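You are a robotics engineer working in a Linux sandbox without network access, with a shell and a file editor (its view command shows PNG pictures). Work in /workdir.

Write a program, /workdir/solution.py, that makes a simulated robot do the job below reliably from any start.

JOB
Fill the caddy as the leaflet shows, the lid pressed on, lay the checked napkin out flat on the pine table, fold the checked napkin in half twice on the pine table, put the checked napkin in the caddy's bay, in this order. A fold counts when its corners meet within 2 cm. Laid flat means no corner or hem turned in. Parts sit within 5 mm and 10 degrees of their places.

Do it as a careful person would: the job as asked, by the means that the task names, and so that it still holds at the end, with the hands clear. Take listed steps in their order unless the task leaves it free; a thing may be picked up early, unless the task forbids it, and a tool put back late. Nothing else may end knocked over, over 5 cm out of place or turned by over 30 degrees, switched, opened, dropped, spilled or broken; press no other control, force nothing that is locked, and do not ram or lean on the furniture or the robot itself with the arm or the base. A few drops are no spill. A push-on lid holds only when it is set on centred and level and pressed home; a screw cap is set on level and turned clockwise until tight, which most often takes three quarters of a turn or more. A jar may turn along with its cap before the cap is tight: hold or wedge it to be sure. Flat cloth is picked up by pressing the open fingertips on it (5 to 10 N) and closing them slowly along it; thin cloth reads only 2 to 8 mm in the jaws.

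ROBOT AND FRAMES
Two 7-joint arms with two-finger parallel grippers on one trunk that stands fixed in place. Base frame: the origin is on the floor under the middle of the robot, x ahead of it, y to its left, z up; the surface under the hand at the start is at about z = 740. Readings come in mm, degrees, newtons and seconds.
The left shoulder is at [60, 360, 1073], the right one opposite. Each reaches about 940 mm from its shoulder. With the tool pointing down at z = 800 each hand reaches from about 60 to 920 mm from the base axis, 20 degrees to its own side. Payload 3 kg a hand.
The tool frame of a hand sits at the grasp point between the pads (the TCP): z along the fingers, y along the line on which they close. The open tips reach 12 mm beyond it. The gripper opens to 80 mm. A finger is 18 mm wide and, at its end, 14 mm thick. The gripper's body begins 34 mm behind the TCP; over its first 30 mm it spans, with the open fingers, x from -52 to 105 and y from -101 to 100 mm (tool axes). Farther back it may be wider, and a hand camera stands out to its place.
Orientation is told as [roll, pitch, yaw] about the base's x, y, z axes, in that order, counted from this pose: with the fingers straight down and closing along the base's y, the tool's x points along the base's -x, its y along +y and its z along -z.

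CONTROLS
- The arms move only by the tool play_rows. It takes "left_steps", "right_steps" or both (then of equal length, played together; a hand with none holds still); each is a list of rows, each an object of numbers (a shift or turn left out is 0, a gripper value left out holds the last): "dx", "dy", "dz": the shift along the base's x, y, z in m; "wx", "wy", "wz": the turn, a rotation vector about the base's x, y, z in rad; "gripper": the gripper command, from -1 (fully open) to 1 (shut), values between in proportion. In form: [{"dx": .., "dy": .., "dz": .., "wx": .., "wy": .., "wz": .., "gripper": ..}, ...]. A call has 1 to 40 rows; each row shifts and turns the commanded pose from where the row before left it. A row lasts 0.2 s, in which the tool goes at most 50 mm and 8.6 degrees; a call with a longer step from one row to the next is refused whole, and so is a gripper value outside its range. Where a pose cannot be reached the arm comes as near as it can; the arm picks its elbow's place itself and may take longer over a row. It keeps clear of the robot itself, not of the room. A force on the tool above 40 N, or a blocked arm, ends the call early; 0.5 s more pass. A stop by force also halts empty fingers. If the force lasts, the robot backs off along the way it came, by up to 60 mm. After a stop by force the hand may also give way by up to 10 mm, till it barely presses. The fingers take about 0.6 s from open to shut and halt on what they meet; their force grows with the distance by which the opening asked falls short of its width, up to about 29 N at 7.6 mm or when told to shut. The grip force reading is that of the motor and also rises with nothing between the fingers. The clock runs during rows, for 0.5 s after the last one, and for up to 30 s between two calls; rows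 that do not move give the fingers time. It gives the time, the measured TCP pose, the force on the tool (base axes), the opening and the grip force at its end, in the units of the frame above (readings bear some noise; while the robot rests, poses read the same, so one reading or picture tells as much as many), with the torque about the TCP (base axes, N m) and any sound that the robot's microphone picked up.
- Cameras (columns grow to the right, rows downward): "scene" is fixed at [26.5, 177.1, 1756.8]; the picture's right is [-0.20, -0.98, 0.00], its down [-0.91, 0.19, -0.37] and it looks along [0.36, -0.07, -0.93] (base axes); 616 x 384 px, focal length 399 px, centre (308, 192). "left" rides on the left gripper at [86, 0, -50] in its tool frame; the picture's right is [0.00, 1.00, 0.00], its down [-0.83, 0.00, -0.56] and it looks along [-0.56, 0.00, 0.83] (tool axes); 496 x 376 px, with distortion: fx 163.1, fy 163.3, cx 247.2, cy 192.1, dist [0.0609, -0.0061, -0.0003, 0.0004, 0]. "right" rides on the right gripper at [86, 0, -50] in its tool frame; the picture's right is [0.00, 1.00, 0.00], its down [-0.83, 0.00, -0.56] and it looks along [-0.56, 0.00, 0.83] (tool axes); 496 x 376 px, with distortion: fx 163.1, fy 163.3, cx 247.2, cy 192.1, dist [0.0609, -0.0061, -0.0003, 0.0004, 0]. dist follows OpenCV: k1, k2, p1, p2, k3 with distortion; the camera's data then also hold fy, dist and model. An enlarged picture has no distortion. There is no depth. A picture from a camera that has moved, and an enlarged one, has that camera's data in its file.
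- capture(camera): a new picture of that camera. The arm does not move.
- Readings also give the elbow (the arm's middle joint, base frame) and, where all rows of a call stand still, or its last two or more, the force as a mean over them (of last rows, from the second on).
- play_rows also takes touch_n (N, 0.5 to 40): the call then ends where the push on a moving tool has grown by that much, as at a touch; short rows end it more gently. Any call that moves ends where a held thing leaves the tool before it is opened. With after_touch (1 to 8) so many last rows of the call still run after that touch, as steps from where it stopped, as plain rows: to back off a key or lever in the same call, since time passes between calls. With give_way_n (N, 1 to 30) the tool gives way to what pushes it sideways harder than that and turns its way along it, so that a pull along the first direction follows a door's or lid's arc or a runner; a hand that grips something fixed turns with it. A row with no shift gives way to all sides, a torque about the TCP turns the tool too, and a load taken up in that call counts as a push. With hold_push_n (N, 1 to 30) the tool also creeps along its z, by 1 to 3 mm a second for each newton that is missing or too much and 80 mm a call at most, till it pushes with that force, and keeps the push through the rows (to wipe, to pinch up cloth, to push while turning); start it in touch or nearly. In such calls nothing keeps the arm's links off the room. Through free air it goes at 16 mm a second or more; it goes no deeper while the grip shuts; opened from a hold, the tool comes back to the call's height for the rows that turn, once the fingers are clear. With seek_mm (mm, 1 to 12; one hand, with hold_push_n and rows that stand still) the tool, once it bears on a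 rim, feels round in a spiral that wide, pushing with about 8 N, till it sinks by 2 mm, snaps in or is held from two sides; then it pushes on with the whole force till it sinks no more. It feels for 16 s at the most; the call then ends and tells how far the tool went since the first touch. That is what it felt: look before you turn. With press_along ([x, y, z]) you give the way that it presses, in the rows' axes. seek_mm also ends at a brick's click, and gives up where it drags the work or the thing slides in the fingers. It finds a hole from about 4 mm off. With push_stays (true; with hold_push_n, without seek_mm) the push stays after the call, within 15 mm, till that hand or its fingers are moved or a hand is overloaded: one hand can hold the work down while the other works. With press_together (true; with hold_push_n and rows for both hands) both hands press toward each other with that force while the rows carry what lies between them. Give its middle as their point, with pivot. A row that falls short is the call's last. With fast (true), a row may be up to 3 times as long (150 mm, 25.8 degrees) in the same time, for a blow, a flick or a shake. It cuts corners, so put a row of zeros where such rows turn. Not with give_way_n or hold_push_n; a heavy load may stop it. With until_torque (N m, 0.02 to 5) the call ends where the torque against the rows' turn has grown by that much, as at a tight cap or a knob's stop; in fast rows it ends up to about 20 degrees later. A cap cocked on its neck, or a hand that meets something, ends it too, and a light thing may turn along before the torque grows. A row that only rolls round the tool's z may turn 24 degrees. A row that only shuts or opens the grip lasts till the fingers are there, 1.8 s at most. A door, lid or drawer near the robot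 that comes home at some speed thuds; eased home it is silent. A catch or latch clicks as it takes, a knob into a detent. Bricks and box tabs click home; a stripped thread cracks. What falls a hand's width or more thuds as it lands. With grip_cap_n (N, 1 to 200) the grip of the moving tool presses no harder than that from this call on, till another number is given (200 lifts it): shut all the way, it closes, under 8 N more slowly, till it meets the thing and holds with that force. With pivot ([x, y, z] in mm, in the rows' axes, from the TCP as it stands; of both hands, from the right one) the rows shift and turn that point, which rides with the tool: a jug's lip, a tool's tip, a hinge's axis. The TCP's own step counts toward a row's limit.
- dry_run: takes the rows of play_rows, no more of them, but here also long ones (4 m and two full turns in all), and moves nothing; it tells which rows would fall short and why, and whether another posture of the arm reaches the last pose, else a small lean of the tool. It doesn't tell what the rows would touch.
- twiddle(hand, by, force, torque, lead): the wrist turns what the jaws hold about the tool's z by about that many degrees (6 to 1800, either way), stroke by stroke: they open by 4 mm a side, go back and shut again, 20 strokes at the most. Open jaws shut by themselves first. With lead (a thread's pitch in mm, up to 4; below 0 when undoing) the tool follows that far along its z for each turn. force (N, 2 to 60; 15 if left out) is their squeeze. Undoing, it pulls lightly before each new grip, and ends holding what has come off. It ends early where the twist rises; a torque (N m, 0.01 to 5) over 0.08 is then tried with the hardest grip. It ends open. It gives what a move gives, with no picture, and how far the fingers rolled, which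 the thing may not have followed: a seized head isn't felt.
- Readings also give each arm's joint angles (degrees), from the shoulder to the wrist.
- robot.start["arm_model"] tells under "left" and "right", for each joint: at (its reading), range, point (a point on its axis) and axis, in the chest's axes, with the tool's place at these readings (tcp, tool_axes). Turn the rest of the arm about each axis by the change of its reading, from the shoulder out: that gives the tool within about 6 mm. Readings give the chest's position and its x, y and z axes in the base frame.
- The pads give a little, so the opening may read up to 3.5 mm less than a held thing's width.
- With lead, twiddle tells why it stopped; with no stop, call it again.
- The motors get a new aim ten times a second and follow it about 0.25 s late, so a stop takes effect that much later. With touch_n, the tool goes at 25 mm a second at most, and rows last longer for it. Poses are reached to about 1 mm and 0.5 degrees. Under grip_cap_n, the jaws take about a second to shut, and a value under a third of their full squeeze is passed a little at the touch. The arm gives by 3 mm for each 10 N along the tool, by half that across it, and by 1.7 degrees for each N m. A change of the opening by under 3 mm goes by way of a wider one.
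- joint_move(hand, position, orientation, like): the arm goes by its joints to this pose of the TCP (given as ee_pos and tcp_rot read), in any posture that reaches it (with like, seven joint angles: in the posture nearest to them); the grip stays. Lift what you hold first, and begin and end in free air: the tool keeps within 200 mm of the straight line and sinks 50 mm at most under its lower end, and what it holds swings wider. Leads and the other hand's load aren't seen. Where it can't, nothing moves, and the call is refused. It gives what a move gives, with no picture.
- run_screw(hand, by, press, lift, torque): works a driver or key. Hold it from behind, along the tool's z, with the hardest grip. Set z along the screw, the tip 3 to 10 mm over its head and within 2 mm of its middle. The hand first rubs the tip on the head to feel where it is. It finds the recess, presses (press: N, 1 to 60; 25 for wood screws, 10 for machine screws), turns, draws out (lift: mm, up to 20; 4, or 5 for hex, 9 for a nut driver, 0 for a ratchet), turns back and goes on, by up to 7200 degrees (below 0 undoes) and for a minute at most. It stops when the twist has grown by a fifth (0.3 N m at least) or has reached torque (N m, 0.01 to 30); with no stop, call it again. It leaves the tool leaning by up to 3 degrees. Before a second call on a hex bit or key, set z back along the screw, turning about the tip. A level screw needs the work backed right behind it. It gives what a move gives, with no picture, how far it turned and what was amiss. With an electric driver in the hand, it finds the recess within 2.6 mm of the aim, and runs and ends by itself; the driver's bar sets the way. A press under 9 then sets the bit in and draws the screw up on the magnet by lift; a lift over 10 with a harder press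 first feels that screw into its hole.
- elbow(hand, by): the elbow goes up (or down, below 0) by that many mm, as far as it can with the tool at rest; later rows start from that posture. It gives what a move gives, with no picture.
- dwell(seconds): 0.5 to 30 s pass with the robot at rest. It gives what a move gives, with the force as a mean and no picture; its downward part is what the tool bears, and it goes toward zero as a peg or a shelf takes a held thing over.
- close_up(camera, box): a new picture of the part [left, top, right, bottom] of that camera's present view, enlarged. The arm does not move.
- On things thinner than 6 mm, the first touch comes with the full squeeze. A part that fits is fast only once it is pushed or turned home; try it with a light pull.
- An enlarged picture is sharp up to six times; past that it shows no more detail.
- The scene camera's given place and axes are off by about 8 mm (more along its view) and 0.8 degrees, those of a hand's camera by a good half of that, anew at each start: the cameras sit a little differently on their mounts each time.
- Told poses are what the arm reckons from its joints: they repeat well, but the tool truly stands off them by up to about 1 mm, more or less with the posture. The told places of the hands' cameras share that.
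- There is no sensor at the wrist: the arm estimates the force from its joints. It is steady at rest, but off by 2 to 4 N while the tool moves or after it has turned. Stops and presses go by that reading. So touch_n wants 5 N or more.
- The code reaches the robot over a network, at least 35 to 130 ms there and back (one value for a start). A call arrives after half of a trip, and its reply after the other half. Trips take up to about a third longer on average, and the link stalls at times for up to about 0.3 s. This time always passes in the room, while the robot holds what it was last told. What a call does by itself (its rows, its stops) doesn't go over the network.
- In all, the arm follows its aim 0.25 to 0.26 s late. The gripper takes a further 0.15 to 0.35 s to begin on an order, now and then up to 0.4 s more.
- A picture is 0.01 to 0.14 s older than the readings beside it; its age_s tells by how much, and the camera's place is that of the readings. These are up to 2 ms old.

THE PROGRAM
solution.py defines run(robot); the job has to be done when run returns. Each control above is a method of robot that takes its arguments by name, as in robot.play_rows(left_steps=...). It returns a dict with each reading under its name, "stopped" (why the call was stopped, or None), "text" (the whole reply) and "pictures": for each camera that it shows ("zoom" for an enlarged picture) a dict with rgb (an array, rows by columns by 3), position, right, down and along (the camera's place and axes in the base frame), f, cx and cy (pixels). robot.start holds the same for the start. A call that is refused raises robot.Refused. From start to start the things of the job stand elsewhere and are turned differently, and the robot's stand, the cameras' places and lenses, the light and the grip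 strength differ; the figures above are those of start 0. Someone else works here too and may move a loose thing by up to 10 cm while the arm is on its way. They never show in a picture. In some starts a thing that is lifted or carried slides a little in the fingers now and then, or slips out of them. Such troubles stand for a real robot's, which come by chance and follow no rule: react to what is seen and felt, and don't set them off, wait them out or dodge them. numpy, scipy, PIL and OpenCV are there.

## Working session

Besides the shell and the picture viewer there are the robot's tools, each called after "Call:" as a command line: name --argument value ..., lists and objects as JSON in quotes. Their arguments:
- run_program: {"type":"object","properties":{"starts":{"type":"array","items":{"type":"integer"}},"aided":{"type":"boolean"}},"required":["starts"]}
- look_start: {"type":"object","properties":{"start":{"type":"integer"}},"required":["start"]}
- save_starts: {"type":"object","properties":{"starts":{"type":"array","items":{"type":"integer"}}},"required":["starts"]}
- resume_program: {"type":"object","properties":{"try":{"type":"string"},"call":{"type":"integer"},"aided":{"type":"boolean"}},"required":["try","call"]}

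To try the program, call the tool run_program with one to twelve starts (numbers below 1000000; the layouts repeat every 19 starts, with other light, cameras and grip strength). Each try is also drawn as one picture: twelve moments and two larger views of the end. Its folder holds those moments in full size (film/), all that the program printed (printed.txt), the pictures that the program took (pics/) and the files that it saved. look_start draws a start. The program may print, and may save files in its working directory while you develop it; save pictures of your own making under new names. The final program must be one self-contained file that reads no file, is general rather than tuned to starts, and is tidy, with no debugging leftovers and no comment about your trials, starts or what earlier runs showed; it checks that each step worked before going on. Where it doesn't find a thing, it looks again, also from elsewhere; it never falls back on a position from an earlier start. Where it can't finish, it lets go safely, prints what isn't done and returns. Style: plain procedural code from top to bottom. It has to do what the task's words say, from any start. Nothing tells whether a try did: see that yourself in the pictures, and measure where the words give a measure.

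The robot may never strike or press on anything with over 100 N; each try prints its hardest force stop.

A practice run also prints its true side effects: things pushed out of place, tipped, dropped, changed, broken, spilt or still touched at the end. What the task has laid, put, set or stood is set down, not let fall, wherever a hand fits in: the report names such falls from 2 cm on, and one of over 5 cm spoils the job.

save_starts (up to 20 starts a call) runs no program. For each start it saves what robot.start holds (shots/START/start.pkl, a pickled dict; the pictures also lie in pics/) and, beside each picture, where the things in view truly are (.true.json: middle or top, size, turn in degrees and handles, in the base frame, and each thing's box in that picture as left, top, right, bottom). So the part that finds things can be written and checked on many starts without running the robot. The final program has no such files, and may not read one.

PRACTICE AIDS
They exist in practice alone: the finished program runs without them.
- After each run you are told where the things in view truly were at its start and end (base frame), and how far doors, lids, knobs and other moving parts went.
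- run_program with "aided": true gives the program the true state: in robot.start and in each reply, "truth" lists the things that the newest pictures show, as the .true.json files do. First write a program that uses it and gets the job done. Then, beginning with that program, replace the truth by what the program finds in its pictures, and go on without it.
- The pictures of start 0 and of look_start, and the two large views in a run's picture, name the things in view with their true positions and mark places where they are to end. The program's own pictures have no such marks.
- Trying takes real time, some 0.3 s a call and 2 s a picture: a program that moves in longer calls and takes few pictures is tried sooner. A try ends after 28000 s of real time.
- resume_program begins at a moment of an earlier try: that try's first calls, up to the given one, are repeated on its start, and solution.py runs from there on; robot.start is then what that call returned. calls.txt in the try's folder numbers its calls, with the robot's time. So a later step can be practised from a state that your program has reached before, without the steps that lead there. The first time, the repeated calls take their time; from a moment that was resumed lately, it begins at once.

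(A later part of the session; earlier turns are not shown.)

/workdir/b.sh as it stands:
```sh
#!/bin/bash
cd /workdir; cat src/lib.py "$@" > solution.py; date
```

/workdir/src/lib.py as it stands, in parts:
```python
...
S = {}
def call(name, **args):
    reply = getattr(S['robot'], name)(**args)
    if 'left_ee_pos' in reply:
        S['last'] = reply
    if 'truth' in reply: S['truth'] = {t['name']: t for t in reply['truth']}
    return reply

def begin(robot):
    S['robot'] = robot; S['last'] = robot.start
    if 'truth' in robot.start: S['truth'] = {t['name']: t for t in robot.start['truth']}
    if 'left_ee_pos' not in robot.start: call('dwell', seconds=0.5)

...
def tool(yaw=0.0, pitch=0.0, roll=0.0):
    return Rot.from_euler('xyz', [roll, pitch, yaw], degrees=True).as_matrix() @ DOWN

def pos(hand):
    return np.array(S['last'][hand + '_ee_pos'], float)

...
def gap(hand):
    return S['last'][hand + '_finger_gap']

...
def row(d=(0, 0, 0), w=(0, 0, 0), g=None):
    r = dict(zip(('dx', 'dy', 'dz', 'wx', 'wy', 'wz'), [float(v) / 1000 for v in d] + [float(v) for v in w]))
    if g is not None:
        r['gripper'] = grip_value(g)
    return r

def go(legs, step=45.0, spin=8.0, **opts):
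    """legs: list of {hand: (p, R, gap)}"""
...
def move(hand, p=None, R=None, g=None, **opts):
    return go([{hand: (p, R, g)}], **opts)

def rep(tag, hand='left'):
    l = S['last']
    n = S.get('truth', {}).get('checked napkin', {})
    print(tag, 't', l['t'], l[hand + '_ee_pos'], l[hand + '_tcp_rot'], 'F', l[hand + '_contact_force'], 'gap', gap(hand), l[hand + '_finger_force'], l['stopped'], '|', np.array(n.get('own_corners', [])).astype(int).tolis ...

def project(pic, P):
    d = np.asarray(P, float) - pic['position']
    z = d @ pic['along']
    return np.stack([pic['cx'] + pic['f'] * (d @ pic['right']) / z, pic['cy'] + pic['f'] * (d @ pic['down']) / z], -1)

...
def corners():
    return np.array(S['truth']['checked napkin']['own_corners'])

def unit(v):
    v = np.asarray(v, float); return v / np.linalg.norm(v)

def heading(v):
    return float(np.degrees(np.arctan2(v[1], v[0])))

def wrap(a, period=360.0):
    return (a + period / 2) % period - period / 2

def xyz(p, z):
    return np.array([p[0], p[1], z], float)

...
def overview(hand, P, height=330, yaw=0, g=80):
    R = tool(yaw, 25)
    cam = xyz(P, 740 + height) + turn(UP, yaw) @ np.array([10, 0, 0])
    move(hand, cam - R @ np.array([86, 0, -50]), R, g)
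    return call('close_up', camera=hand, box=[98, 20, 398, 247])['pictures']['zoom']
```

View /workdir/v/a.png

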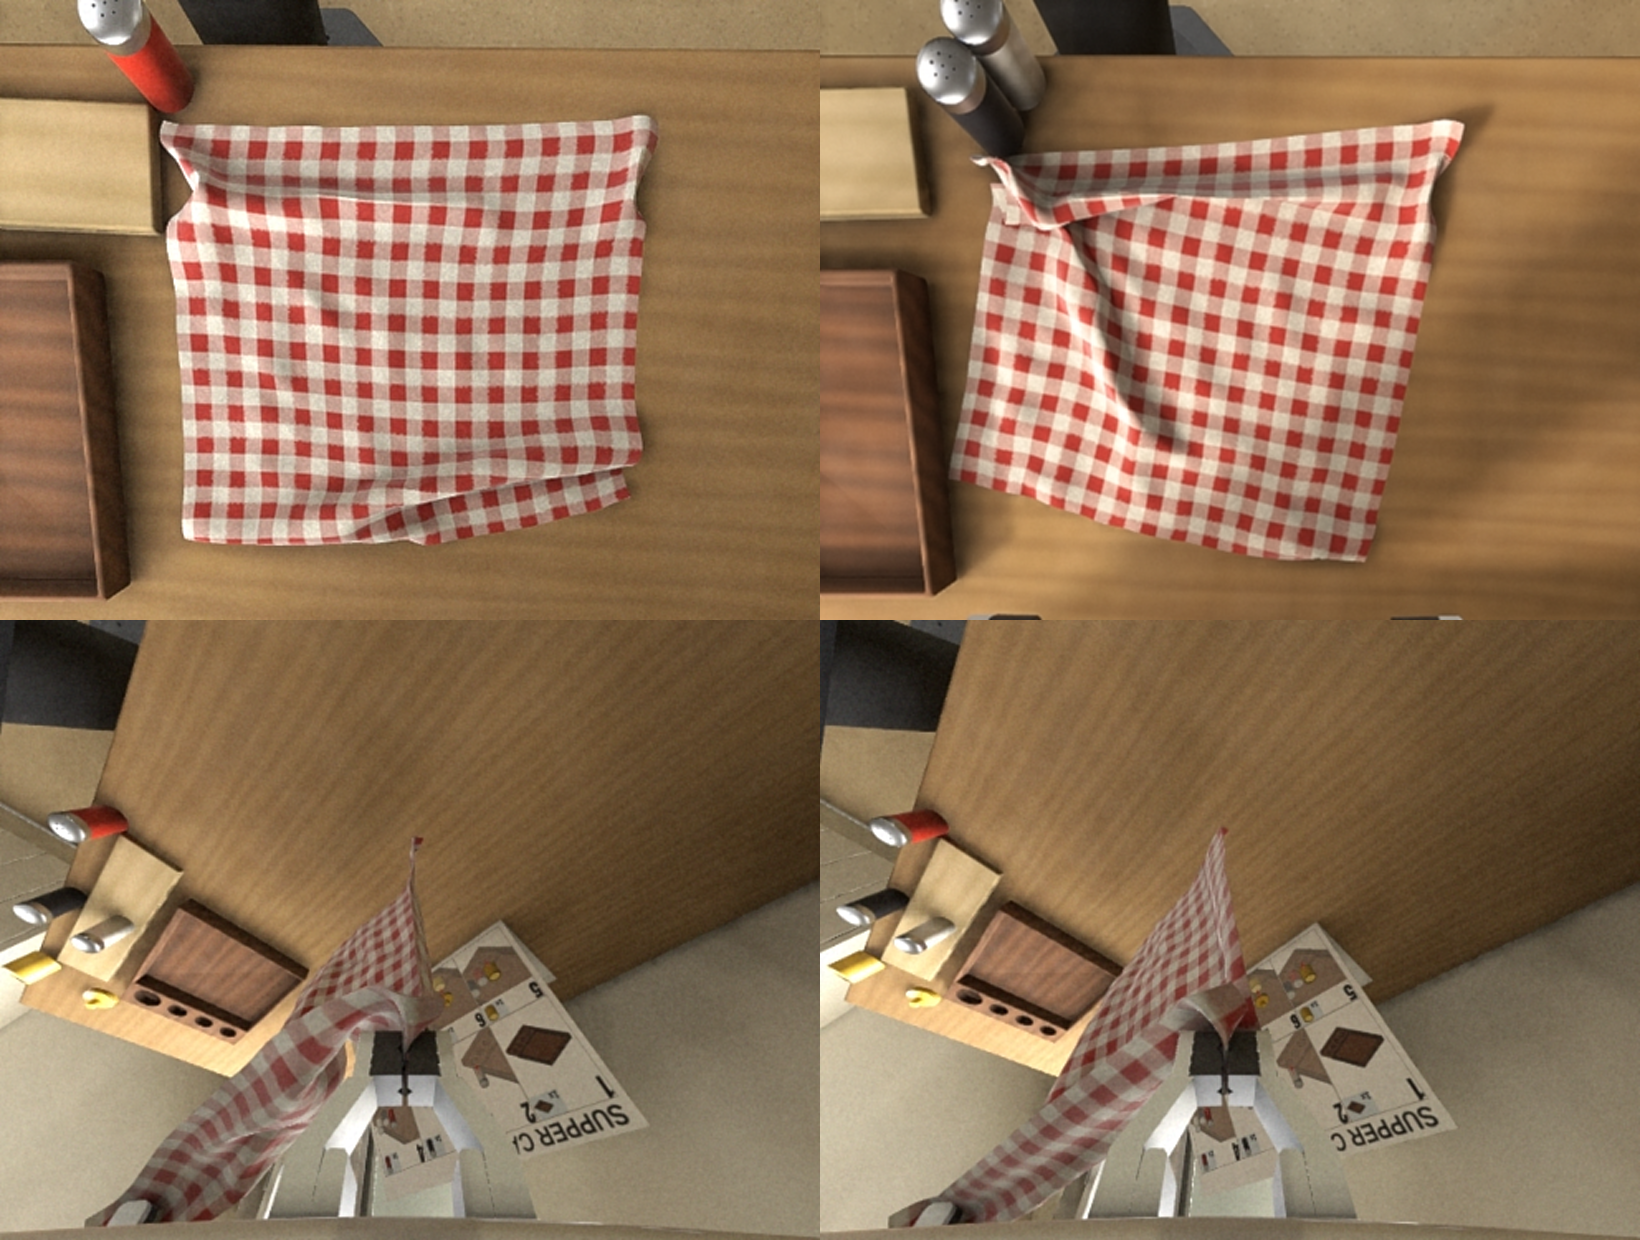

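```bash
cd /workdir; cat >> src/lib.py <<'E'

def log(*a):
    with open('log.txt', 'a') as f:
        print(*a, file=f)

def rep(tag, hand='left'):
    l = S['last']
    n = S.get('truth', {}).get('checked napkin', {})
    log(tag, 't', l['t'], l[hand + '_ee_pos'], 'F', l[hand + '_contact_force'], 'gap', gap(hand), (l['stopped'] or '')[:70], '|', str(np.array(n.get('own_corners', [])).astype(int).tolist()).replace(', ', ','), n.get('lies_open'), n.get('top_z'))

def top_view(pic, origin, size, z=741.0, scale=1.0):
    """rows run along +x, columns along +y"""
    gx, gy = np.meshgrid(np.arange(size[0]) / scale + origin[0], np.arange(size[1]) / scale + origin[1], indexing='ij')
    uv = project(pic, np.dstack([gx, gy, np.full_like(gx, z)])).astype(np.float32) - 0.5
    img = cv2.remap(pic['rgb'], uv[..., 0], uv[..., 1], cv2.INTER_LINEAR)
    h, w = pic['rgb'].shape[:2]
    return img, (uv[..., 0] >= 0) & (uv[..., 0] <= w - 1) & (uv[..., 1] >= 0) & (uv[..., 1] <= h - 1)

def cloth_mask(img, seen):
    c = np.log(cv2.GaussianBlur(img.astype(np.float32), (0, 0), 1.0) + 4)
    yellow = c[..., 1] - c[..., 2]
    red = (c[..., 0] - c[..., 1] - yellow > 0.45) & seen
    table = np.median(yellow[seen & (cv2.dilate(red.astype(np.uint8), np.ones((31, 31))) == 0)])
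    near = cv2.morphologyEx(red.astype(np.uint8), cv2.MORPH_CLOSE, np.ones((21, 21))) > 0
    cloth = np.median(yellow[near & ~red])
    m = ((yellow < (table + cloth) / 2) | red) & seen
    m = cv2.morphologyEx(m.astype(np.uint8), cv2.MORPH_OPEN, np.ones((3, 3)))
    n, lab = cv2.connectedComponents(m)
    k = np.argmax(np.bincount(lab[red], minlength=n)[1:]) + 1
    cont = max(cv2.findContours((lab == k).astype(np.uint8), cv2.RETR_EXTERNAL, cv2.CHAIN_APPROX_NONE)[0], key=len)
    return cv2.drawContours(np.zeros_like(m), [cont], -1, 1, -1), cont[:, 0, ::-1].astype(float)

def corner_near(pic, guess, reach=45):
    origin = np.asarray(guess[:2]) - 200
    img, seen = top_view(pic, origin, (400, 400))
    m, cont = cloth_mask(img, seen)
    n = len(cont); k = 14
    a, b = np.roll(cont, k, 0) - cont, np.roll(cont, -k, 0) - cont
    cosang = (a * b).sum(1) / np.linalg.norm(a, axis=1) / np.linalg.norm(b, axis=1)
    cosang[np.linalg.norm(cont - 200, axis=1) > 18] = -2
    i = int(np.argmax(cosang))
    lines = []
    for s in (1, -1):
        P = cont[(i + s * np.arange(4, reach)) % n]
        d = np.linalg.svd(P - P.mean(0))[2][0]
        lines.append((P.mean(0), d * np.sign(d @ (P.mean(0) - cont[i]))))
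    t = np.linalg.solve(np.c_[lines[0][1], -lines[1][1]], lines[1][0] - lines[0][0])
    c = lines[0][0] + t[0] * lines[0][1] + origin
    e1, e2 = lines[0][1], lines[1][1]
    if e1[0] * e2[1] - e1[1] * e2[0] < 0: e1, e2 = e2, e1
    return c, e1, e2
E
cat > util.py <<'E'
import json,cv2,numpy as np,glob
def load(f):
    p=json.load(open(f[:-4]+'.json'))
    for k in ('position','right','down','along','dist'):
        if k in p: p[k]=np.array(p[k])
    p['rgb']=cv2.imread(f)[:,:,::-1].copy(); return p
def sheet(ims,cols,f='v/a.png'):
    H=max(i.shape[0] for i in ims); W=max(i.shape[1] for i in ims)
    L=[]
    for i in ims:
        if i.ndim==2: i=np.dstack([i]*3)
        o=np.zeros((H,W,3),np.uint8); o[:i.shape[0],:i.shape[1]]=i; L.append(o)
    while len(L)%cols: L.append(L[0]*0)
    cv2.imwrite(f,np.vstack([np.hstack(L[i:i+cols]) for i in range(0,len(L),cols)])[:,:,::-1])
def truth(s):
    T={}
    for c in ('scene','left','right'):
        for t in json.load(open(f'shots/{s%19}/pics/000_{c}.true.json'))['things']: T[t['name']]=t
    return T
E
python3 - <<'E'
from util import *
exec(open('src/lib.py').read())
ims=[]
for s in (1,6,8,10,15,16):
    p=load(f'runs/005_start{s}/pics/002_zoom.png'); n=truth(s)['checked napkin']
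    C=np.array(n['own_corners']); o=np.array(n['centre'][:2])-170
    img,seen=top_view(p,o,(510,510),scale=1.5)
    m,cont=cloth_mask(img,seen)
    img[cont[:,0].astype(int),cont[:,1].astype(int)]=(0,255,0)
    for i,c in enumerate(C):
        q=((c[:2]-o)*1.5).astype(int); cv2.circle(img,(q[1],q[0]),4,(0,0,255),1); cv2.putText(img,str(i),(q[1]+5,q[0]),0,0.6,(0,0,255),2)
    c,e1,e2=corner_near(p,C[3]); print(s,c-C[3,:2],heading(e1),heading(e2))
    ims.append(img)
sheet(ims,3)
E
```

```text
1 [1.81517203 0.15947081] -117.51910297974611 -24.722097165955507
6 [ 1.89447058 -4.38968607] -108.59455581655146 -15.280973986793258
8 [-7.4042264  -3.32708652] -107.42133894749954 -15.435394706120526
10 [-4.49245584  6.78626879] -104.60524769794806 -13.523224723959295
15 [-8.33277799  3.43103529] -105.81574723683192 -17.659883890906798
16 [ 7.29541265 -5.05609631] -112.61923947463839 -22.83170082425364
```

View /workdir/v/a.png

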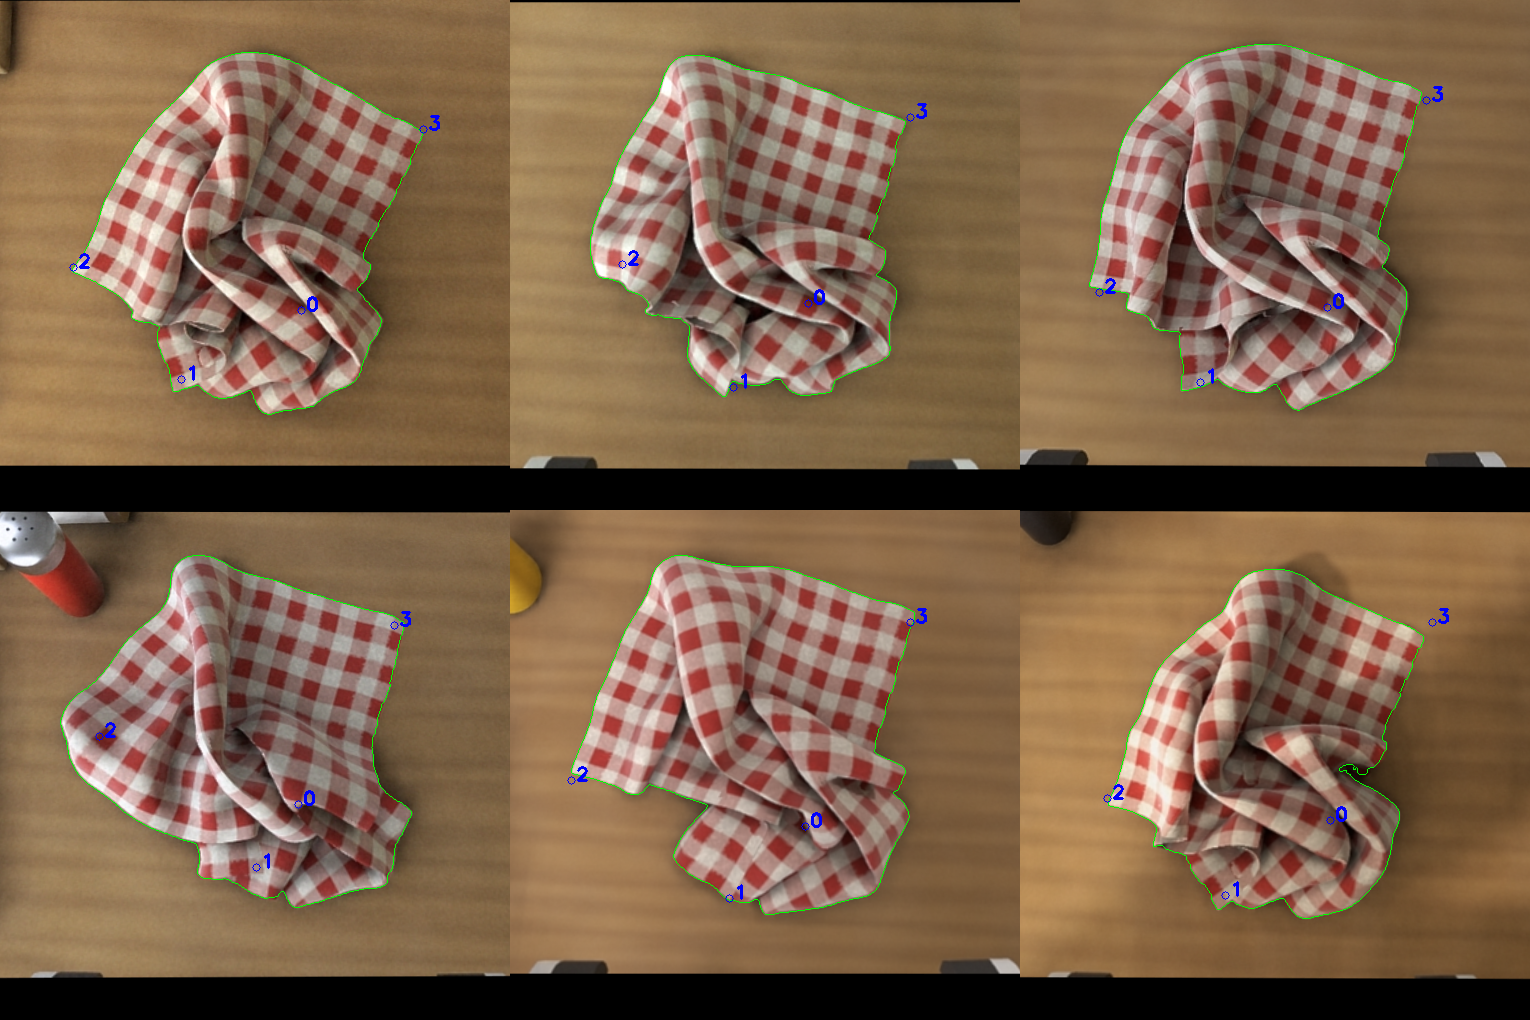

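```bash
cd /workdir; python3 - <<'E' > src/ids.py
import pickle
print('IDS =',{s:pickle.load(open(f'shots/{s}/start.pkl','rb'))['left_ee_pos'][:2] for s in range(19)})
print('''def start_id():
    p = S['robot'].start['left_ee_pos'][:2]
    return min(IDS, key=lambda s: np.linalg.norm(np.subtract(IDS[s], p)))
''')
E
cat > src/e4.py <<'E'
VAR = {  # axis, face, opening, side, pin
 1: ('d', 25, 44, 0, 0), 6: ('d', 35, 54, 0, 0), 8: ('d', 18, 36, 0, 0),
 16: ('d', 25, 36, 0, 1), 15: ('d', 35, 46, 0, 1), 10: ('h', 25, 44, 10, 0),
 4: ('h', 18, 36, 10, 0), 7: ('h', 25, 36, 10, 1), 5: ('h', 18, 30, 10, 1),
 12: ('p', 22, 44, 15, 0), 14: ('p', 25, 50, 22, 0), 18: ('h', 12, 24, 10, 1)}
def run(robot):
    begin(robot)
    kind, face, g0, side, pin = VAR[start_id()]
    log(VAR[start_id()])
    mid = np.array(S['truth']['checked napkin']['centre'])
    pic = overview('left', mid, 250)
    c, e1, e2 = corner_near(pic, corners()[3]); c = corners()[3][:2]
    u = unit(e1 + e2)
    if kind == 'd': a, b = u, np.array([-u[1], u[0]])
    if kind == 'h': a, b = e1, e2
    if kind == 'p': a, b = np.array([u[1], -u[0]]), u
    p = c + a * (face - g0 / 2) + b * side
    yaw = wrap(heading(a) + 90, 180)
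    R = tool(yaw); log('yaw', yaw)
    go([{'left': (xyz(p, 800), R, g0)}, {'left': (xyz(p, 760), R)}])
    move('left', xyz(p, 751.3), step=4); rep('down')
    n = int(g0 // 6)
    d = xyz(a * (g0 / 2 / n if pin else 0.02), 0)
    call('play_rows', left_steps=[row(d, g=g) for g in np.linspace(g0, 0, n + 1)[1:]] + [row()] * 3); rep('shut')
    call('close_up', camera='left', box=[150, 150, 350, 302])
    p = pos('left')
    move('left', p + xyz(u * 20, 100), step=20); rep('lift')
    call('close_up', camera='left', box=[150, 150, 350, 302])
    move('left', p + xyz(-u * 25, 4), step=20); rep('back')
    move('left', g=30); move('left', pos('left') + [0, 0, 60]); rep('rel')
    call('close_up', camera='left', box=[120, 100, 380, 296])
E
./b.sh src/ids.py src/e4.py
```

```text
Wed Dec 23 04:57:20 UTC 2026
```

Call:
run_program --starts '[1,6,8,16,15,10,4,7,5,12,14,18]' --aided true

```text
start 1: the program ran to its end; ended at 20 s after 12 calls; force stops 0; side effects: none; picture: runs/006_start1/film.png
truly, at the start (base frame, mm): supper caddy middle [545.0, -141.0, 755.0], turned -90.0 degrees; chili shaker middle [321.0, 58.0, 772.0], turned 103.0 degrees; salt shaker middle [382.0, -105.0, 784.0], turned 91.0 degrees; pepper shaker middle [314.0, -112.0, 772.0], turned -141.0 degrees; butter pot middle [313.0, -287.0, 766.0], turned 71.0 degrees; butter pot lid middle [403.0, -339.0, 753.0], turned -16.0 degrees; checked napkin middle [534.0, 210.0, 755.0], its own corners [[571.0, 241.0, 741.0], [617.0, 161.0, 756.0], [542.0, 89.0, 741.0], [450.0, 322.0, 741.0]], 33% lying open; pine table top [695.0, 150.0, 740.0], turned 90.0 degrees; caddy's bay top [545.0, -105.0, 746.0], turned 90.0 degrees; shaker board middle [369.0, -111.0, 746.0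], turned -92.0 degrees; caddy leaflet middle [917.0, 127.0, 873.0], turned -91.0 degrees
truly, at the end (base frame, mm): supper caddy middle [545.0, -141.0, 755.0], turned -90.0 degrees; chili shaker middle [321.0, 58.0, 772.0], turned 103.0 degrees; salt shaker middle [382.0, -105.0, 784.0], turned 91.0 degrees; pepper shaker middle [314.0, -112.0, 772.0], turned -141.0 degrees; butter pot middle [313.0, -287.0, 766.0], turned 71.0 degrees; butter pot lid middle [403.0, -339.0, 753.0], turned -16.0 degrees; checked napkin middle [531.0, 219.0, 755.0], its own corners [[571.0, 241.0, 741.0], [617.0, 160.0, 756.0], [521.0, 84.0, 741.0], [440.0, 349.0, 741.0]], 37% lying open; pine table top [695.0, 150.0, 740.0], turned 90.0 degrees; caddy's bay top [545.0, -105.0, 746.0], turned 90.0 degrees; shaker board middle [369.0, -111.0, 746.0], turned -92.0 degrees

start 6: the program ran to its end; ended at 17 s after 12 calls; force stops 0; side effects: none; picture: runs/006_start6/film.png
truly, at the start (base frame, mm): supper caddy middle [548.0, -150.0, 755.0], turned -93.0 degrees; chili shaker middle [305.0, 29.0, 772.0], turned -173.0 degrees; salt shaker middle [362.0, -202.0, 784.0], turned -150.0 degrees; pepper shaker middle [432.0, -343.0, 772.0], turned 155.0 degrees; butter pot middle [365.0, -359.0, 761.0], turned -88.0 degrees; butter pot lid middle [345.0, -131.0, 765.0], turned -79.0 degrees; checked napkin middle [552.0, 226.0, 757.0], its own corners [[584.0, 255.0, 741.0], [640.0, 205.0, 759.0], [558.0, 131.0, 741.0], [460.0, 323.0, 744.0]], 32% lying open; pine table top [695.0, 150.0, 740.0], turned 90.0 degrees; caddy's bay top [549.0, -114.0, 746.0], turned 87.0 degrees; shaker board middle [353.0, -150.0, 746.0], turned -92.0 degrees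; caddy leaflet middle [899.0, 111.0, 873.0], turned -108.0 degrees
truly, at the end (base frame, mm): supper caddy middle [548.0, -150.0, 755.0], turned -93.0 degrees; chili shaker middle [305.0, 29.0, 772.0], turned -173.0 degrees; salt shaker middle [362.0, -202.0, 784.0], turned -150.0 degrees; pepper shaker middle [432.0, -343.0, 772.0], turned 155.0 degrees; butter pot middle [365.0, -359.0, 761.0], turned -88.0 degrees; butter pot lid middle [345.0, -131.0, 765.0], turned -79.0 degrees; checked napkin middle [544.0, 238.0, 755.0], its own corners [[584.0, 255.0, 741.0], [640.0, 206.0, 760.0], [520.0, 92.0, 741.0], [442.0, 356.0, 748.0]], 41% lying open; pine table top [695.0, 150.0, 740.0], turned 90.0 degrees; caddy's bay top [549.0, -114.0, 746.0], turned 87.0 degrees; shaker board middle [353.0, -150.0, 746.0], turned -92.0 degrees

start 8: the program ran to its end; ended at 15 s after 12 calls; force stops 0; side effects: none; picture: runs/006_start8/film.png
truly, at the start (base frame, mm): supper caddy middle [545.0, -91.0, 755.0], turned -90.0 degrees; chili shaker middle [323.0, 92.0, 772.0], turned 6.0 degrees; salt shaker middle [316.0, -39.0, 772.0], turned -146.0 degrees; pepper shaker middle [397.0, -79.0, 784.0], turned 127.0 degrees; butter pot middle [403.0, -287.0, 761.0], turned 41.0 degrees; butter pot lid middle [394.0, -216.0, 765.0], turned -94.0 degrees; checked napkin middle [556.0, 272.0, 756.0], its own corners [[591.0, 307.0, 741.0], [641.0, 222.0, 767.0], [581.0, 155.0, 741.0], [453.0, 373.0, 741.0]], 35% lying open; pine table top [695.0, 200.0, 740.0], turned 90.0 degrees; caddy's bay top [545.0, -55.0, 746.0], turned 90.0 degrees; shaker board middle [370.0, -85.0, 746.0], turned -90.0 degrees; caddy leaflet middle [904.0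, 130.0, 873.0], turned -93.0 degrees
truly, at the end (base frame, mm): supper caddy middle [545.0, -91.0, 755.0], turned -90.0 degrees; chili shaker middle [323.0, 92.0, 772.0], turned 6.0 degrees; salt shaker middle [316.0, -39.0, 772.0], turned -146.0 degrees; pepper shaker middle [397.0, -79.0, 784.0], turned 127.0 degrees; butter pot middle [403.0, -287.0, 761.0], turned 41.0 degrees; butter pot lid middle [394.0, -216.0, 765.0], turned -94.0 degrees; checked napkin middle [550.0, 283.0, 754.0], its own corners [[591.0, 308.0, 741.0], [642.0, 224.0, 769.0], [536.0, 131.0, 742.0], [439.0, 399.0, 741.0]], 42% lying open; pine table top [695.0, 200.0, 740.0], turned 90.0 degrees; caddy's bay top [545.0, -55.0, 746.0], turned 90.0 degrees; shaker board middle [370.0, -85.0, 746.0], turned -90.0 degrees; caddy leaflet middle [904.0, 130.0, 873.0], turned -93.0 degrees

start 16: the program ran to its end; ended at 13 s after 12 calls; force stops 0; side effects: none; picture: runs/006_start16/film.png
truly, at the start (base frame, mm): supper caddy middle [545.0, -191.0, 755.0], turned -90.0 degrees; chili shaker middle [306.0, -211.0, 772.0], turned 152.0 degrees; salt shaker middle [320.0, 28.0, 772.0], turned -42.0 degrees; pepper shaker middle [382.0, 26.0, 772.0], turned 122.0 degrees; butter pot middle [386.0, -259.0, 773.0], turned 13.0 degrees; butter pot lid middle [372.0, -355.0, 765.0], turned -41.0 degrees; checked napkin middle [554.0, 180.0, 757.0], its own corners [[591.0, 217.0, 741.0], [641.0, 147.0, 762.0], [576.0, 68.0, 741.0], [459.0, 285.0, 741.0]], 32% lying open; pine table top [695.0, 100.0, 740.0], turned 90.0 degrees; caddy's bay top [545.0, -155.0, 746.0], turned 90.0 degrees; shaker board middle [362.0, -197.0, 746.0], turned -89.0 degrees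; caddy leaflet middle [897.0, 65.0, 873.0], turned -86.0 degrees
truly, at the end (base frame, mm): supper caddy middle [545.0, -191.0, 755.0], turned -90.0 degrees; chili shaker middle [306.0, -211.0, 772.0], turned 152.0 degrees; salt shaker middle [320.0, 28.0, 772.0], turned -42.0 degrees; pepper shaker middle [382.0, 26.0, 772.0], turned 122.0 degrees; butter pot middle [386.0, -259.0, 773.0], turned 13.0 degrees; butter pot lid middle [372.0, -355.0, 765.0], turned -41.0 degrees; checked napkin middle [551.0, 186.0, 756.0], its own corners [[591.0, 217.0, 741.0], [642.0, 147.0, 760.0], [575.0, 67.0, 741.0], [456.0, 290.0, 741.0]], 34% lying open; pine table top [695.0, 100.0, 740.0], turned 90.0 degrees; caddy's bay top [545.0, -155.0, 746.0], turned 90.0 degrees; shaker board middle [362.0, -197.0, 746.0], turned -89.0 degrees; caddy leaflet middle [897.0, 65.0, 873.0], turned -86.0 degrees

start 15: the program ran to its end; ended at 13 s after 12 calls; force stops 0; side effects: none; picture: runs/006_start15/film.png
truly, at the start (base frame, mm): supper caddy middle [595.0, -71.0, 755.0], turned 178.0 degrees; chili shaker middle [335.0, -74.0, 784.0], turned 99.0 degrees; salt shaker middle [389.0, -326.0, 772.0], turned -140.0 degrees; pepper shaker middle [323.0, -349.0, 772.0], turned -43.0 degrees; butter pot middle [373.0, 68.0, 761.0], turned 71.0 degrees; butter pot lid middle [525.0, -266.0, 753.0], turned -44.0 degrees; checked napkin middle [488.0, 237.0, 755.0], its own corners [[529.0, 264.0, 741.0], [577.0, 213.0, 757.0], [498.0, 108.0, 741.0], [393.0, 334.0, 741.0]], 34% lying open; pine table top [695.0, 150.0, 740.0], turned 90.0 degrees; caddy's bay top [631.0, -72.0, 746.0], turned -2.0 degrees; shaker board middle [370.0, -135.0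, 746.0], turned -90.0 degrees; caddy leaflet middle [910.0, 131.0, 873.0], turned -80.0 degrees
truly, at the end (base frame, mm): supper caddy middle [595.0, -71.0, 755.0], turned 178.0 degrees; chili shaker middle [335.0, -74.0, 784.0], turned 99.0 degrees; salt shaker middle [389.0, -326.0, 772.0], turned -140.0 degrees; pepper shaker middle [323.0, -349.0, 772.0], turned -43.0 degrees; butter pot middle [373.0, 68.0, 761.0], turned 71.0 degrees; butter pot lid middle [525.0, -266.0, 753.0], turned -44.0 degrees; checked napkin middle [483.0, 242.0, 754.0], its own corners [[529.0, 264.0, 741.0], [577.0, 213.0, 757.0], [493.0, 104.0, 741.0], [384.0, 335.0, 741.0]], 37% lying open; pine table top [695.0, 150.0, 740.0], turned 90.0 degrees; caddy's bay top [631.0, -72.0, 746.0], turned -2.0 degrees; shaker board middle [370.0, -135.0, 746.0], turned -90.0 degrees

start 10: the program ran to its end; ended at 16 s after 12 calls; force stops 0; side effects: none; picture: runs/006_start10/film.png
truly, at the start (base frame, mm): supper caddy middle [543.0, -201.0, 755.0], turned -88.0 degrees; chili shaker middle [422.0, 23.0, 772.0], turned -87.0 degrees; salt shaker middle [366.0, 25.0, 756.0], turned -178.0 degrees; pepper shaker middle [311.0, -310.0, 772.0], turned -152.0 degrees; butter pot middle [369.0, -399.0, 761.0], turned 124.0 degrees; butter pot lid middle [340.0, -207.0, 765.0], turned -13.0 degrees; checked napkin middle [534.0, 144.0, 756.0], its own corners [[560.0, 173.0, 740.0], [602.0, 145.0, 759.0], [515.0, 40.0, 741.0], [441.0, 237.0, 741.0]], 33% lying open; pine table top [695.0, 100.0, 740.0], turned 90.0 degrees; caddy's bay top [542.0, -165.0, 746.0], turned 92.0 degrees; shaker board middle [370.0, -185.0, 746.0], turned -90.0 degrees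; caddy leaflet middle [866.0, 28.0, 873.0], turned -110.0 degrees
truly, at the end (base frame, mm): supper caddy middle [543.0, -201.0, 755.0], turned -88.0 degrees; chili shaker middle [422.0, 23.0, 772.0], turned -87.0 degrees; salt shaker middle [366.0, 25.0, 756.0], turned -178.0 degrees; pepper shaker middle [311.0, -310.0, 772.0], turned -152.0 degrees; butter pot middle [369.0, -399.0, 761.0], turned 124.0 degrees; butter pot lid middle [340.0, -207.0, 765.0], turned -13.0 degrees; checked napkin middle [524.0, 156.0, 754.0], its own corners [[560.0, 173.0, 740.0], [603.0, 145.0, 759.0], [512.0, 23.0, 741.0], [433.0, 266.0, 741.0]], 38% lying open; pine table top [695.0, 100.0, 740.0], turned 90.0 degrees; caddy's bay top [542.0, -165.0, 746.0], turned 92.0 degrees; shaker board middle [370.0, -185.0, 746.0], turned -90.0 degrees

start 4: the program ran to its end; ended at 16 s after 12 calls; force stops 0; side effects: none; picture: runs/006_start4/film.png
truly, at the start (base frame, mm): supper caddy middle [544.0, -106.0, 755.0], turned -87.0 degrees; chili shaker middle [367.0, 45.0, 784.0], turned -90.0 degrees; salt shaker middle [376.0, -69.0, 784.0], turned 171.0 degrees; pepper shaker middle [312.0, 57.0, 772.0], turned -54.0 degrees; butter pot middle [427.0, 111.0, 761.0], turned -26.0 degrees; butter pot lid middle [351.0, -190.0, 765.0], turned -166.0 degrees; checked napkin middle [549.0, 302.0, 755.0], its own corners [[588.0, 322.0, 741.0], [623.0, 239.0, 742.0], [554.0, 177.0, 742.0], [468.0, 418.0, 741.0]], 36% lying open; pine table top [695.0, 200.0, 740.0], turned 90.0 degrees; caddy's bay top [542.0, -70.0, 746.0], turned 93.0 degrees; shaker board middle [367.0, -87.0, 746.0], turned -90.0 degrees
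truly, at the end (base frame, mm): supper caddy middle [544.0, -106.0, 755.0], turned -87.0 degrees; chili shaker middle [367.0, 45.0, 784.0], turned -90.0 degrees; salt shaker middle [376.0, -69.0, 784.0], turned 171.0 degrees; pepper shaker middle [312.0, 57.0, 772.0], turned -54.0 degrees; butter pot middle [427.0, 111.0, 761.0], turned -26.0 degrees; butter pot lid middle [351.0, -190.0, 765.0], turned -166.0 degrees; checked napkin middle [548.0, 304.0, 755.0], its own corners [[588.0, 322.0, 741.0], [623.0, 239.0, 742.0], [530.0, 165.0, 742.0], [480.0, 431.0, 741.0]], 37% lying open; pine table top [695.0, 200.0, 740.0], turned 90.0 degrees; caddy's bay top [542.0, -70.0, 746.0], turned 93.0 degrees; shaker board middle [367.0, -87.0, 746.0], turned -90.0 degrees

start 7: the program ran to its end; ended at 13 s after 12 calls; force stops 0; side effects: none; picture: runs/006_start7/film.png
truly, at the start (base frame, mm): supper caddy middle [545.0, -41.0, 755.0], turned -90.0 degrees; chili shaker middle [378.0, 22.0, 784.0], turned -17.0 degrees; salt shaker middle [401.0, -70.0, 784.0], turned -13.0 degrees; pepper shaker middle [398.0, 147.0, 772.0], turned 16.0 degrees; butter pot middle [346.0, -175.0, 773.0], turned 81.0 degrees; butter pot lid middle [430.0, -245.0, 753.0], turned -72.0 degrees; checked napkin middle [533.0, 320.0, 757.0], its own corners [[563.0, 352.0, 741.0], [618.0, 285.0, 741.0], [550.0, 188.0, 741.0], [442.0, 408.0, 741.0]], 32% lying open; pine table top [695.0, 250.0, 740.0], turned 90.0 degrees; caddy's bay top [545.0, -5.0, 746.0], turned 90.0 degrees; shaker board middle [370.0, -35.0, 746.0], turned -90.0 degrees; caddy leaflet middle [893.0, 189.0, 873.0], turned -76.0 degrees
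truly, at the end (base frame, mm): supper caddy middle [545.0, -41.0, 755.0], turned -90.0 degrees; chili shaker middle [378.0, 22.0, 784.0], turned -17.0 degrees; salt shaker middle [401.0, -70.0, 784.0], turned -13.0 degrees; pepper shaker middle [398.0, 147.0, 772.0], turned 16.0 degrees; butter pot middle [346.0, -175.0, 773.0], turned 81.0 degrees; butter pot lid middle [430.0, -245.0, 753.0], turned -72.0 degrees; checked napkin middle [529.0, 326.0, 755.0], its own corners [[563.0, 352.0, 741.0], [618.0, 285.0, 741.0], [544.0, 185.0, 741.0], [427.0, 424.0, 743.0]], 37% lying open; pine table top [695.0, 250.0, 740.0], turned 90.0 degrees; caddy's bay top [545.0, -5.0, 746.0], turned 90.0 degrees; shaker board middle [370.0, -35.0, 746.0], turned -90.0 degrees; caddy leaflet middle [893.0, 189.0, 873.0], turned -76.0 degrees

start 5: the program ran to its end; ended at 15 s after 12 calls; force stops 0; side effects: none; picture: runs/006_start5/film.png
truly, at the start (base frame, mm): supper caddy middle [586.0, -82.0, 755.0], turned -90.0 degrees; chili shaker middle [466.0, 111.0, 772.0], turned 49.0 degrees; salt shaker middle [445.0, -19.0, 784.0], turned -90.0 degrees; pepper shaker middle [363.0, -53.0, 772.0], turned 53.0 degrees; butter pot middle [364.0, -135.0, 767.0], turned -29.0 degrees; butter pot lid middle [466.0, -292.0, 753.0], turned -117.0 degrees; checked napkin middle [552.0, 244.0, 755.0], its own corners [[589.0, 281.0, 741.0], [639.0, 206.0, 747.0], [578.0, 124.0, 741.0], [431.0, 329.0, 744.0]], 37% lying open; pine table top [745.0, 200.0, 740.0], turned 90.0 degrees; caddy's bay top [586.0, -46.0, 746.0], turned 90.0 degrees; shaker board middle [420.0, -85.0, 746.0], turned -90.0 degrees
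truly, at the end (base frame, mm): supper caddy middle [586.0, -82.0, 755.0], turned -90.0 degrees; chili shaker middle [466.0, 111.0, 772.0], turned 49.0 degrees; salt shaker middle [445.0, -19.0, 784.0], turned -90.0 degrees; pepper shaker middle [363.0, -53.0, 772.0], turned 53.0 degrees; butter pot middle [364.0, -135.0, 767.0], turned -29.0 degrees; butter pot lid middle [466.0, -292.0, 753.0], turned -117.0 degrees; checked napkin middle [551.0, 245.0, 755.0], its own corners [[589.0, 281.0, 741.0], [639.0, 206.0, 748.0], [575.0, 120.0, 741.0], [437.0, 320.0, 747.0]], 38% lying open; pine table top [745.0, 200.0, 740.0], turned 90.0 degrees; caddy's bay top [586.0, -46.0, 746.0], turned 90.0 degrees; shaker board middle [420.0, -85.0, 746.0], turned -90.0 degrees

start 12: the program ran to its end; ended at 16 s after 12 calls; force stops 0; side effects: none; picture: runs/006_start12/film.png
truly, at the start (base frame, mm): supper caddy middle [595.0, -41.0, 755.0], turned -89.0 degrees; chili shaker middle [451.0, 182.0, 772.0], turned 135.0 degrees; salt shaker middle [417.0, -239.0, 772.0], turned 16.0 degrees; pepper shaker middle [367.0, 113.0, 772.0], turned -115.0 degrees; butter pot middle [399.0, -27.0, 773.0], turned 13.0 degrees; butter pot lid middle [432.0, -105.0, 765.0], turned 83.0 degrees; checked napkin middle [608.0, 323.0, 755.0], its own corners [[644.0, 355.0, 741.0], [705.0, 296.0, 762.0], [588.0, 259.0, 741.0], [535.0, 434.0, 742.0]], 32% lying open; pine table top [745.0, 250.0, 740.0], turned 90.0 degrees; caddy's bay top [595.0, -5.0, 746.0], turned 91.0 degrees; shaker board middle [424.0, -21.0, 746.0], turned -89.0 degrees
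truly, at the end (base frame, mm): supper caddy middle [595.0, -41.0, 755.0], turned -89.0 degrees; chili shaker middle [451.0, 182.0, 772.0], turned 135.0 degrees; salt shaker middle [417.0, -239.0, 772.0], turned 16.0 degrees; pepper shaker middle [367.0, 113.0, 772.0], turned -115.0 degrees; butter pot middle [399.0, -27.0, 773.0], turned 13.0 degrees; butter pot lid middle [432.0, -105.0, 765.0], turned 83.0 degrees; checked napkin middle [603.0, 335.0, 755.0], its own corners [[644.0, 355.0, 741.0], [705.0, 296.0, 761.0], [595.0, 256.0, 741.0], [536.0, 464.0, 747.0]], 34% lying open; pine table top [745.0, 250.0, 740.0], turned 90.0 degrees; caddy's bay top [595.0, -5.0, 746.0], turned 91.0 degrees; shaker board middle [424.0, -21.0, 746.0], turned -89.0 degrees

start 14: the program ran to its end; ended at 17 s after 12 calls; force stops 0; side effects: none; picture: runs/006_start14/film.png
truly, at the start (base frame, mm): supper caddy middle [595.0, -91.0, 755.0], turned -92.0 degrees; chili shaker middle [389.0, -236.0, 784.0], turned 14.0 degrees; salt shaker middle [413.0, 112.0, 772.0], turned 170.0 degrees; pepper shaker middle [367.0, -296.0, 772.0], turned -76.0 degrees; butter pot middle [407.0, -152.0, 773.0], turned -169.0 degrees; butter pot lid middle [469.0, -301.0, 753.0], turned -154.0 degrees; checked napkin middle [542.0, 312.0, 759.0], its own corners [[576.0, 342.0, 741.0], [618.0, 285.0, 780.0], [543.0, 241.0, 741.0], [453.0, 407.0, 741.0]], 22% lying open; pine table top [745.0, 200.0, 740.0], turned 90.0 degrees; caddy's bay top [596.0, -55.0, 746.0], turned 88.0 degrees; shaker board middle [420.0, -85.0, 746.0], turned -90.0 degrees
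truly, at the end (base frame, mm): supper caddy middle [595.0, -91.0, 755.0], turned -92.0 degrees; chili shaker middle [389.0, -236.0, 784.0], turned 14.0 degrees; salt shaker middle [413.0, 112.0, 772.0], turned 170.0 degrees; pepper shaker middle [367.0, -296.0, 772.0], turned -76.0 degrees; butter pot middle [407.0, -152.0, 773.0], turned -169.0 degrees; butter pot lid middle [469.0, -301.0, 753.0], turned -154.0 degrees; checked napkin middle [534.0, 320.0, 757.0], its own corners [[576.0, 342.0, 741.0], [616.0, 280.0, 784.0], [534.0, 249.0, 741.0], [440.0, 433.0, 748.0]], 25% lying open; pine table top [745.0, 200.0, 740.0], turned 90.0 degrees; caddy's bay top [596.0, -55.0, 746.0], turned 88.0 degrees; shaker board middle [420.0, -85.0, 746.0], turned -90.0 degrees

start 18: the program ran to its end; ended at 13 s after 12 calls; force stops 0; side effects: none; picture: runs/006_start18/film.png
truly, at the start (base frame, mm): supper caddy middle [547.0, -158.0, 755.0], turned -91.0 degrees; chili shaker middle [380.0, -24.0, 784.0], turned 112.0 degrees; salt shaker middle [385.0, -95.0, 784.0], turned -131.0 degrees; pepper shaker middle [319.0, 21.0, 772.0], turned 175.0 degrees; butter pot middle [422.0, 58.0, 761.0], turned 67.0 degrees; butter pot lid middle [322.0, -300.0, 762.0], turned -145.0 degrees; checked napkin middle [532.0, 202.0, 755.0], its own corners [[568.0, 230.0, 741.0], [620.0, 172.0, 741.0], [549.0, 82.0, 741.0], [409.0, 283.0, 741.0]], 35% lying open; pine table top [695.0, 150.0, 740.0], turned 90.0 degrees; caddy's bay top [548.0, -122.0, 746.0], turned 89.0 degrees; shaker board middle [363.0, -147.0, 746.0], turned -93.0 degrees; caddy leaflet middle [889.0, 107.0, 873.0], turned -97.0 degrees
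truly, at the end (base frame, mm): supper caddy middle [547.0, -158.0, 755.0], turned -91.0 degrees; chili shaker middle [380.0, -24.0, 784.0], turned 112.0 degrees; salt shaker middle [385.0, -95.0, 784.0], turned -131.0 degrees; pepper shaker middle [319.0, 21.0, 772.0], turned 175.0 degrees; butter pot middle [422.0, 58.0, 761.0], turned 67.0 degrees; butter pot lid middle [322.0, -300.0, 762.0], turned -145.0 degrees; checked napkin middle [531.0, 202.0, 755.0], its own corners [[568.0, 230.0, 741.0], [620.0, 172.0, 741.0], [550.0, 82.0, 741.0], [410.0, 283.0, 741.0]], 35% lying open; pine table top [695.0, 150.0, 740.0], turned 90.0 degrees; caddy's bay top [548.0, -122.0, 746.0], turned 89.0 degrees; shaker board middle [363.0, -147.0, 746.0], turned -93.0 degrees
```

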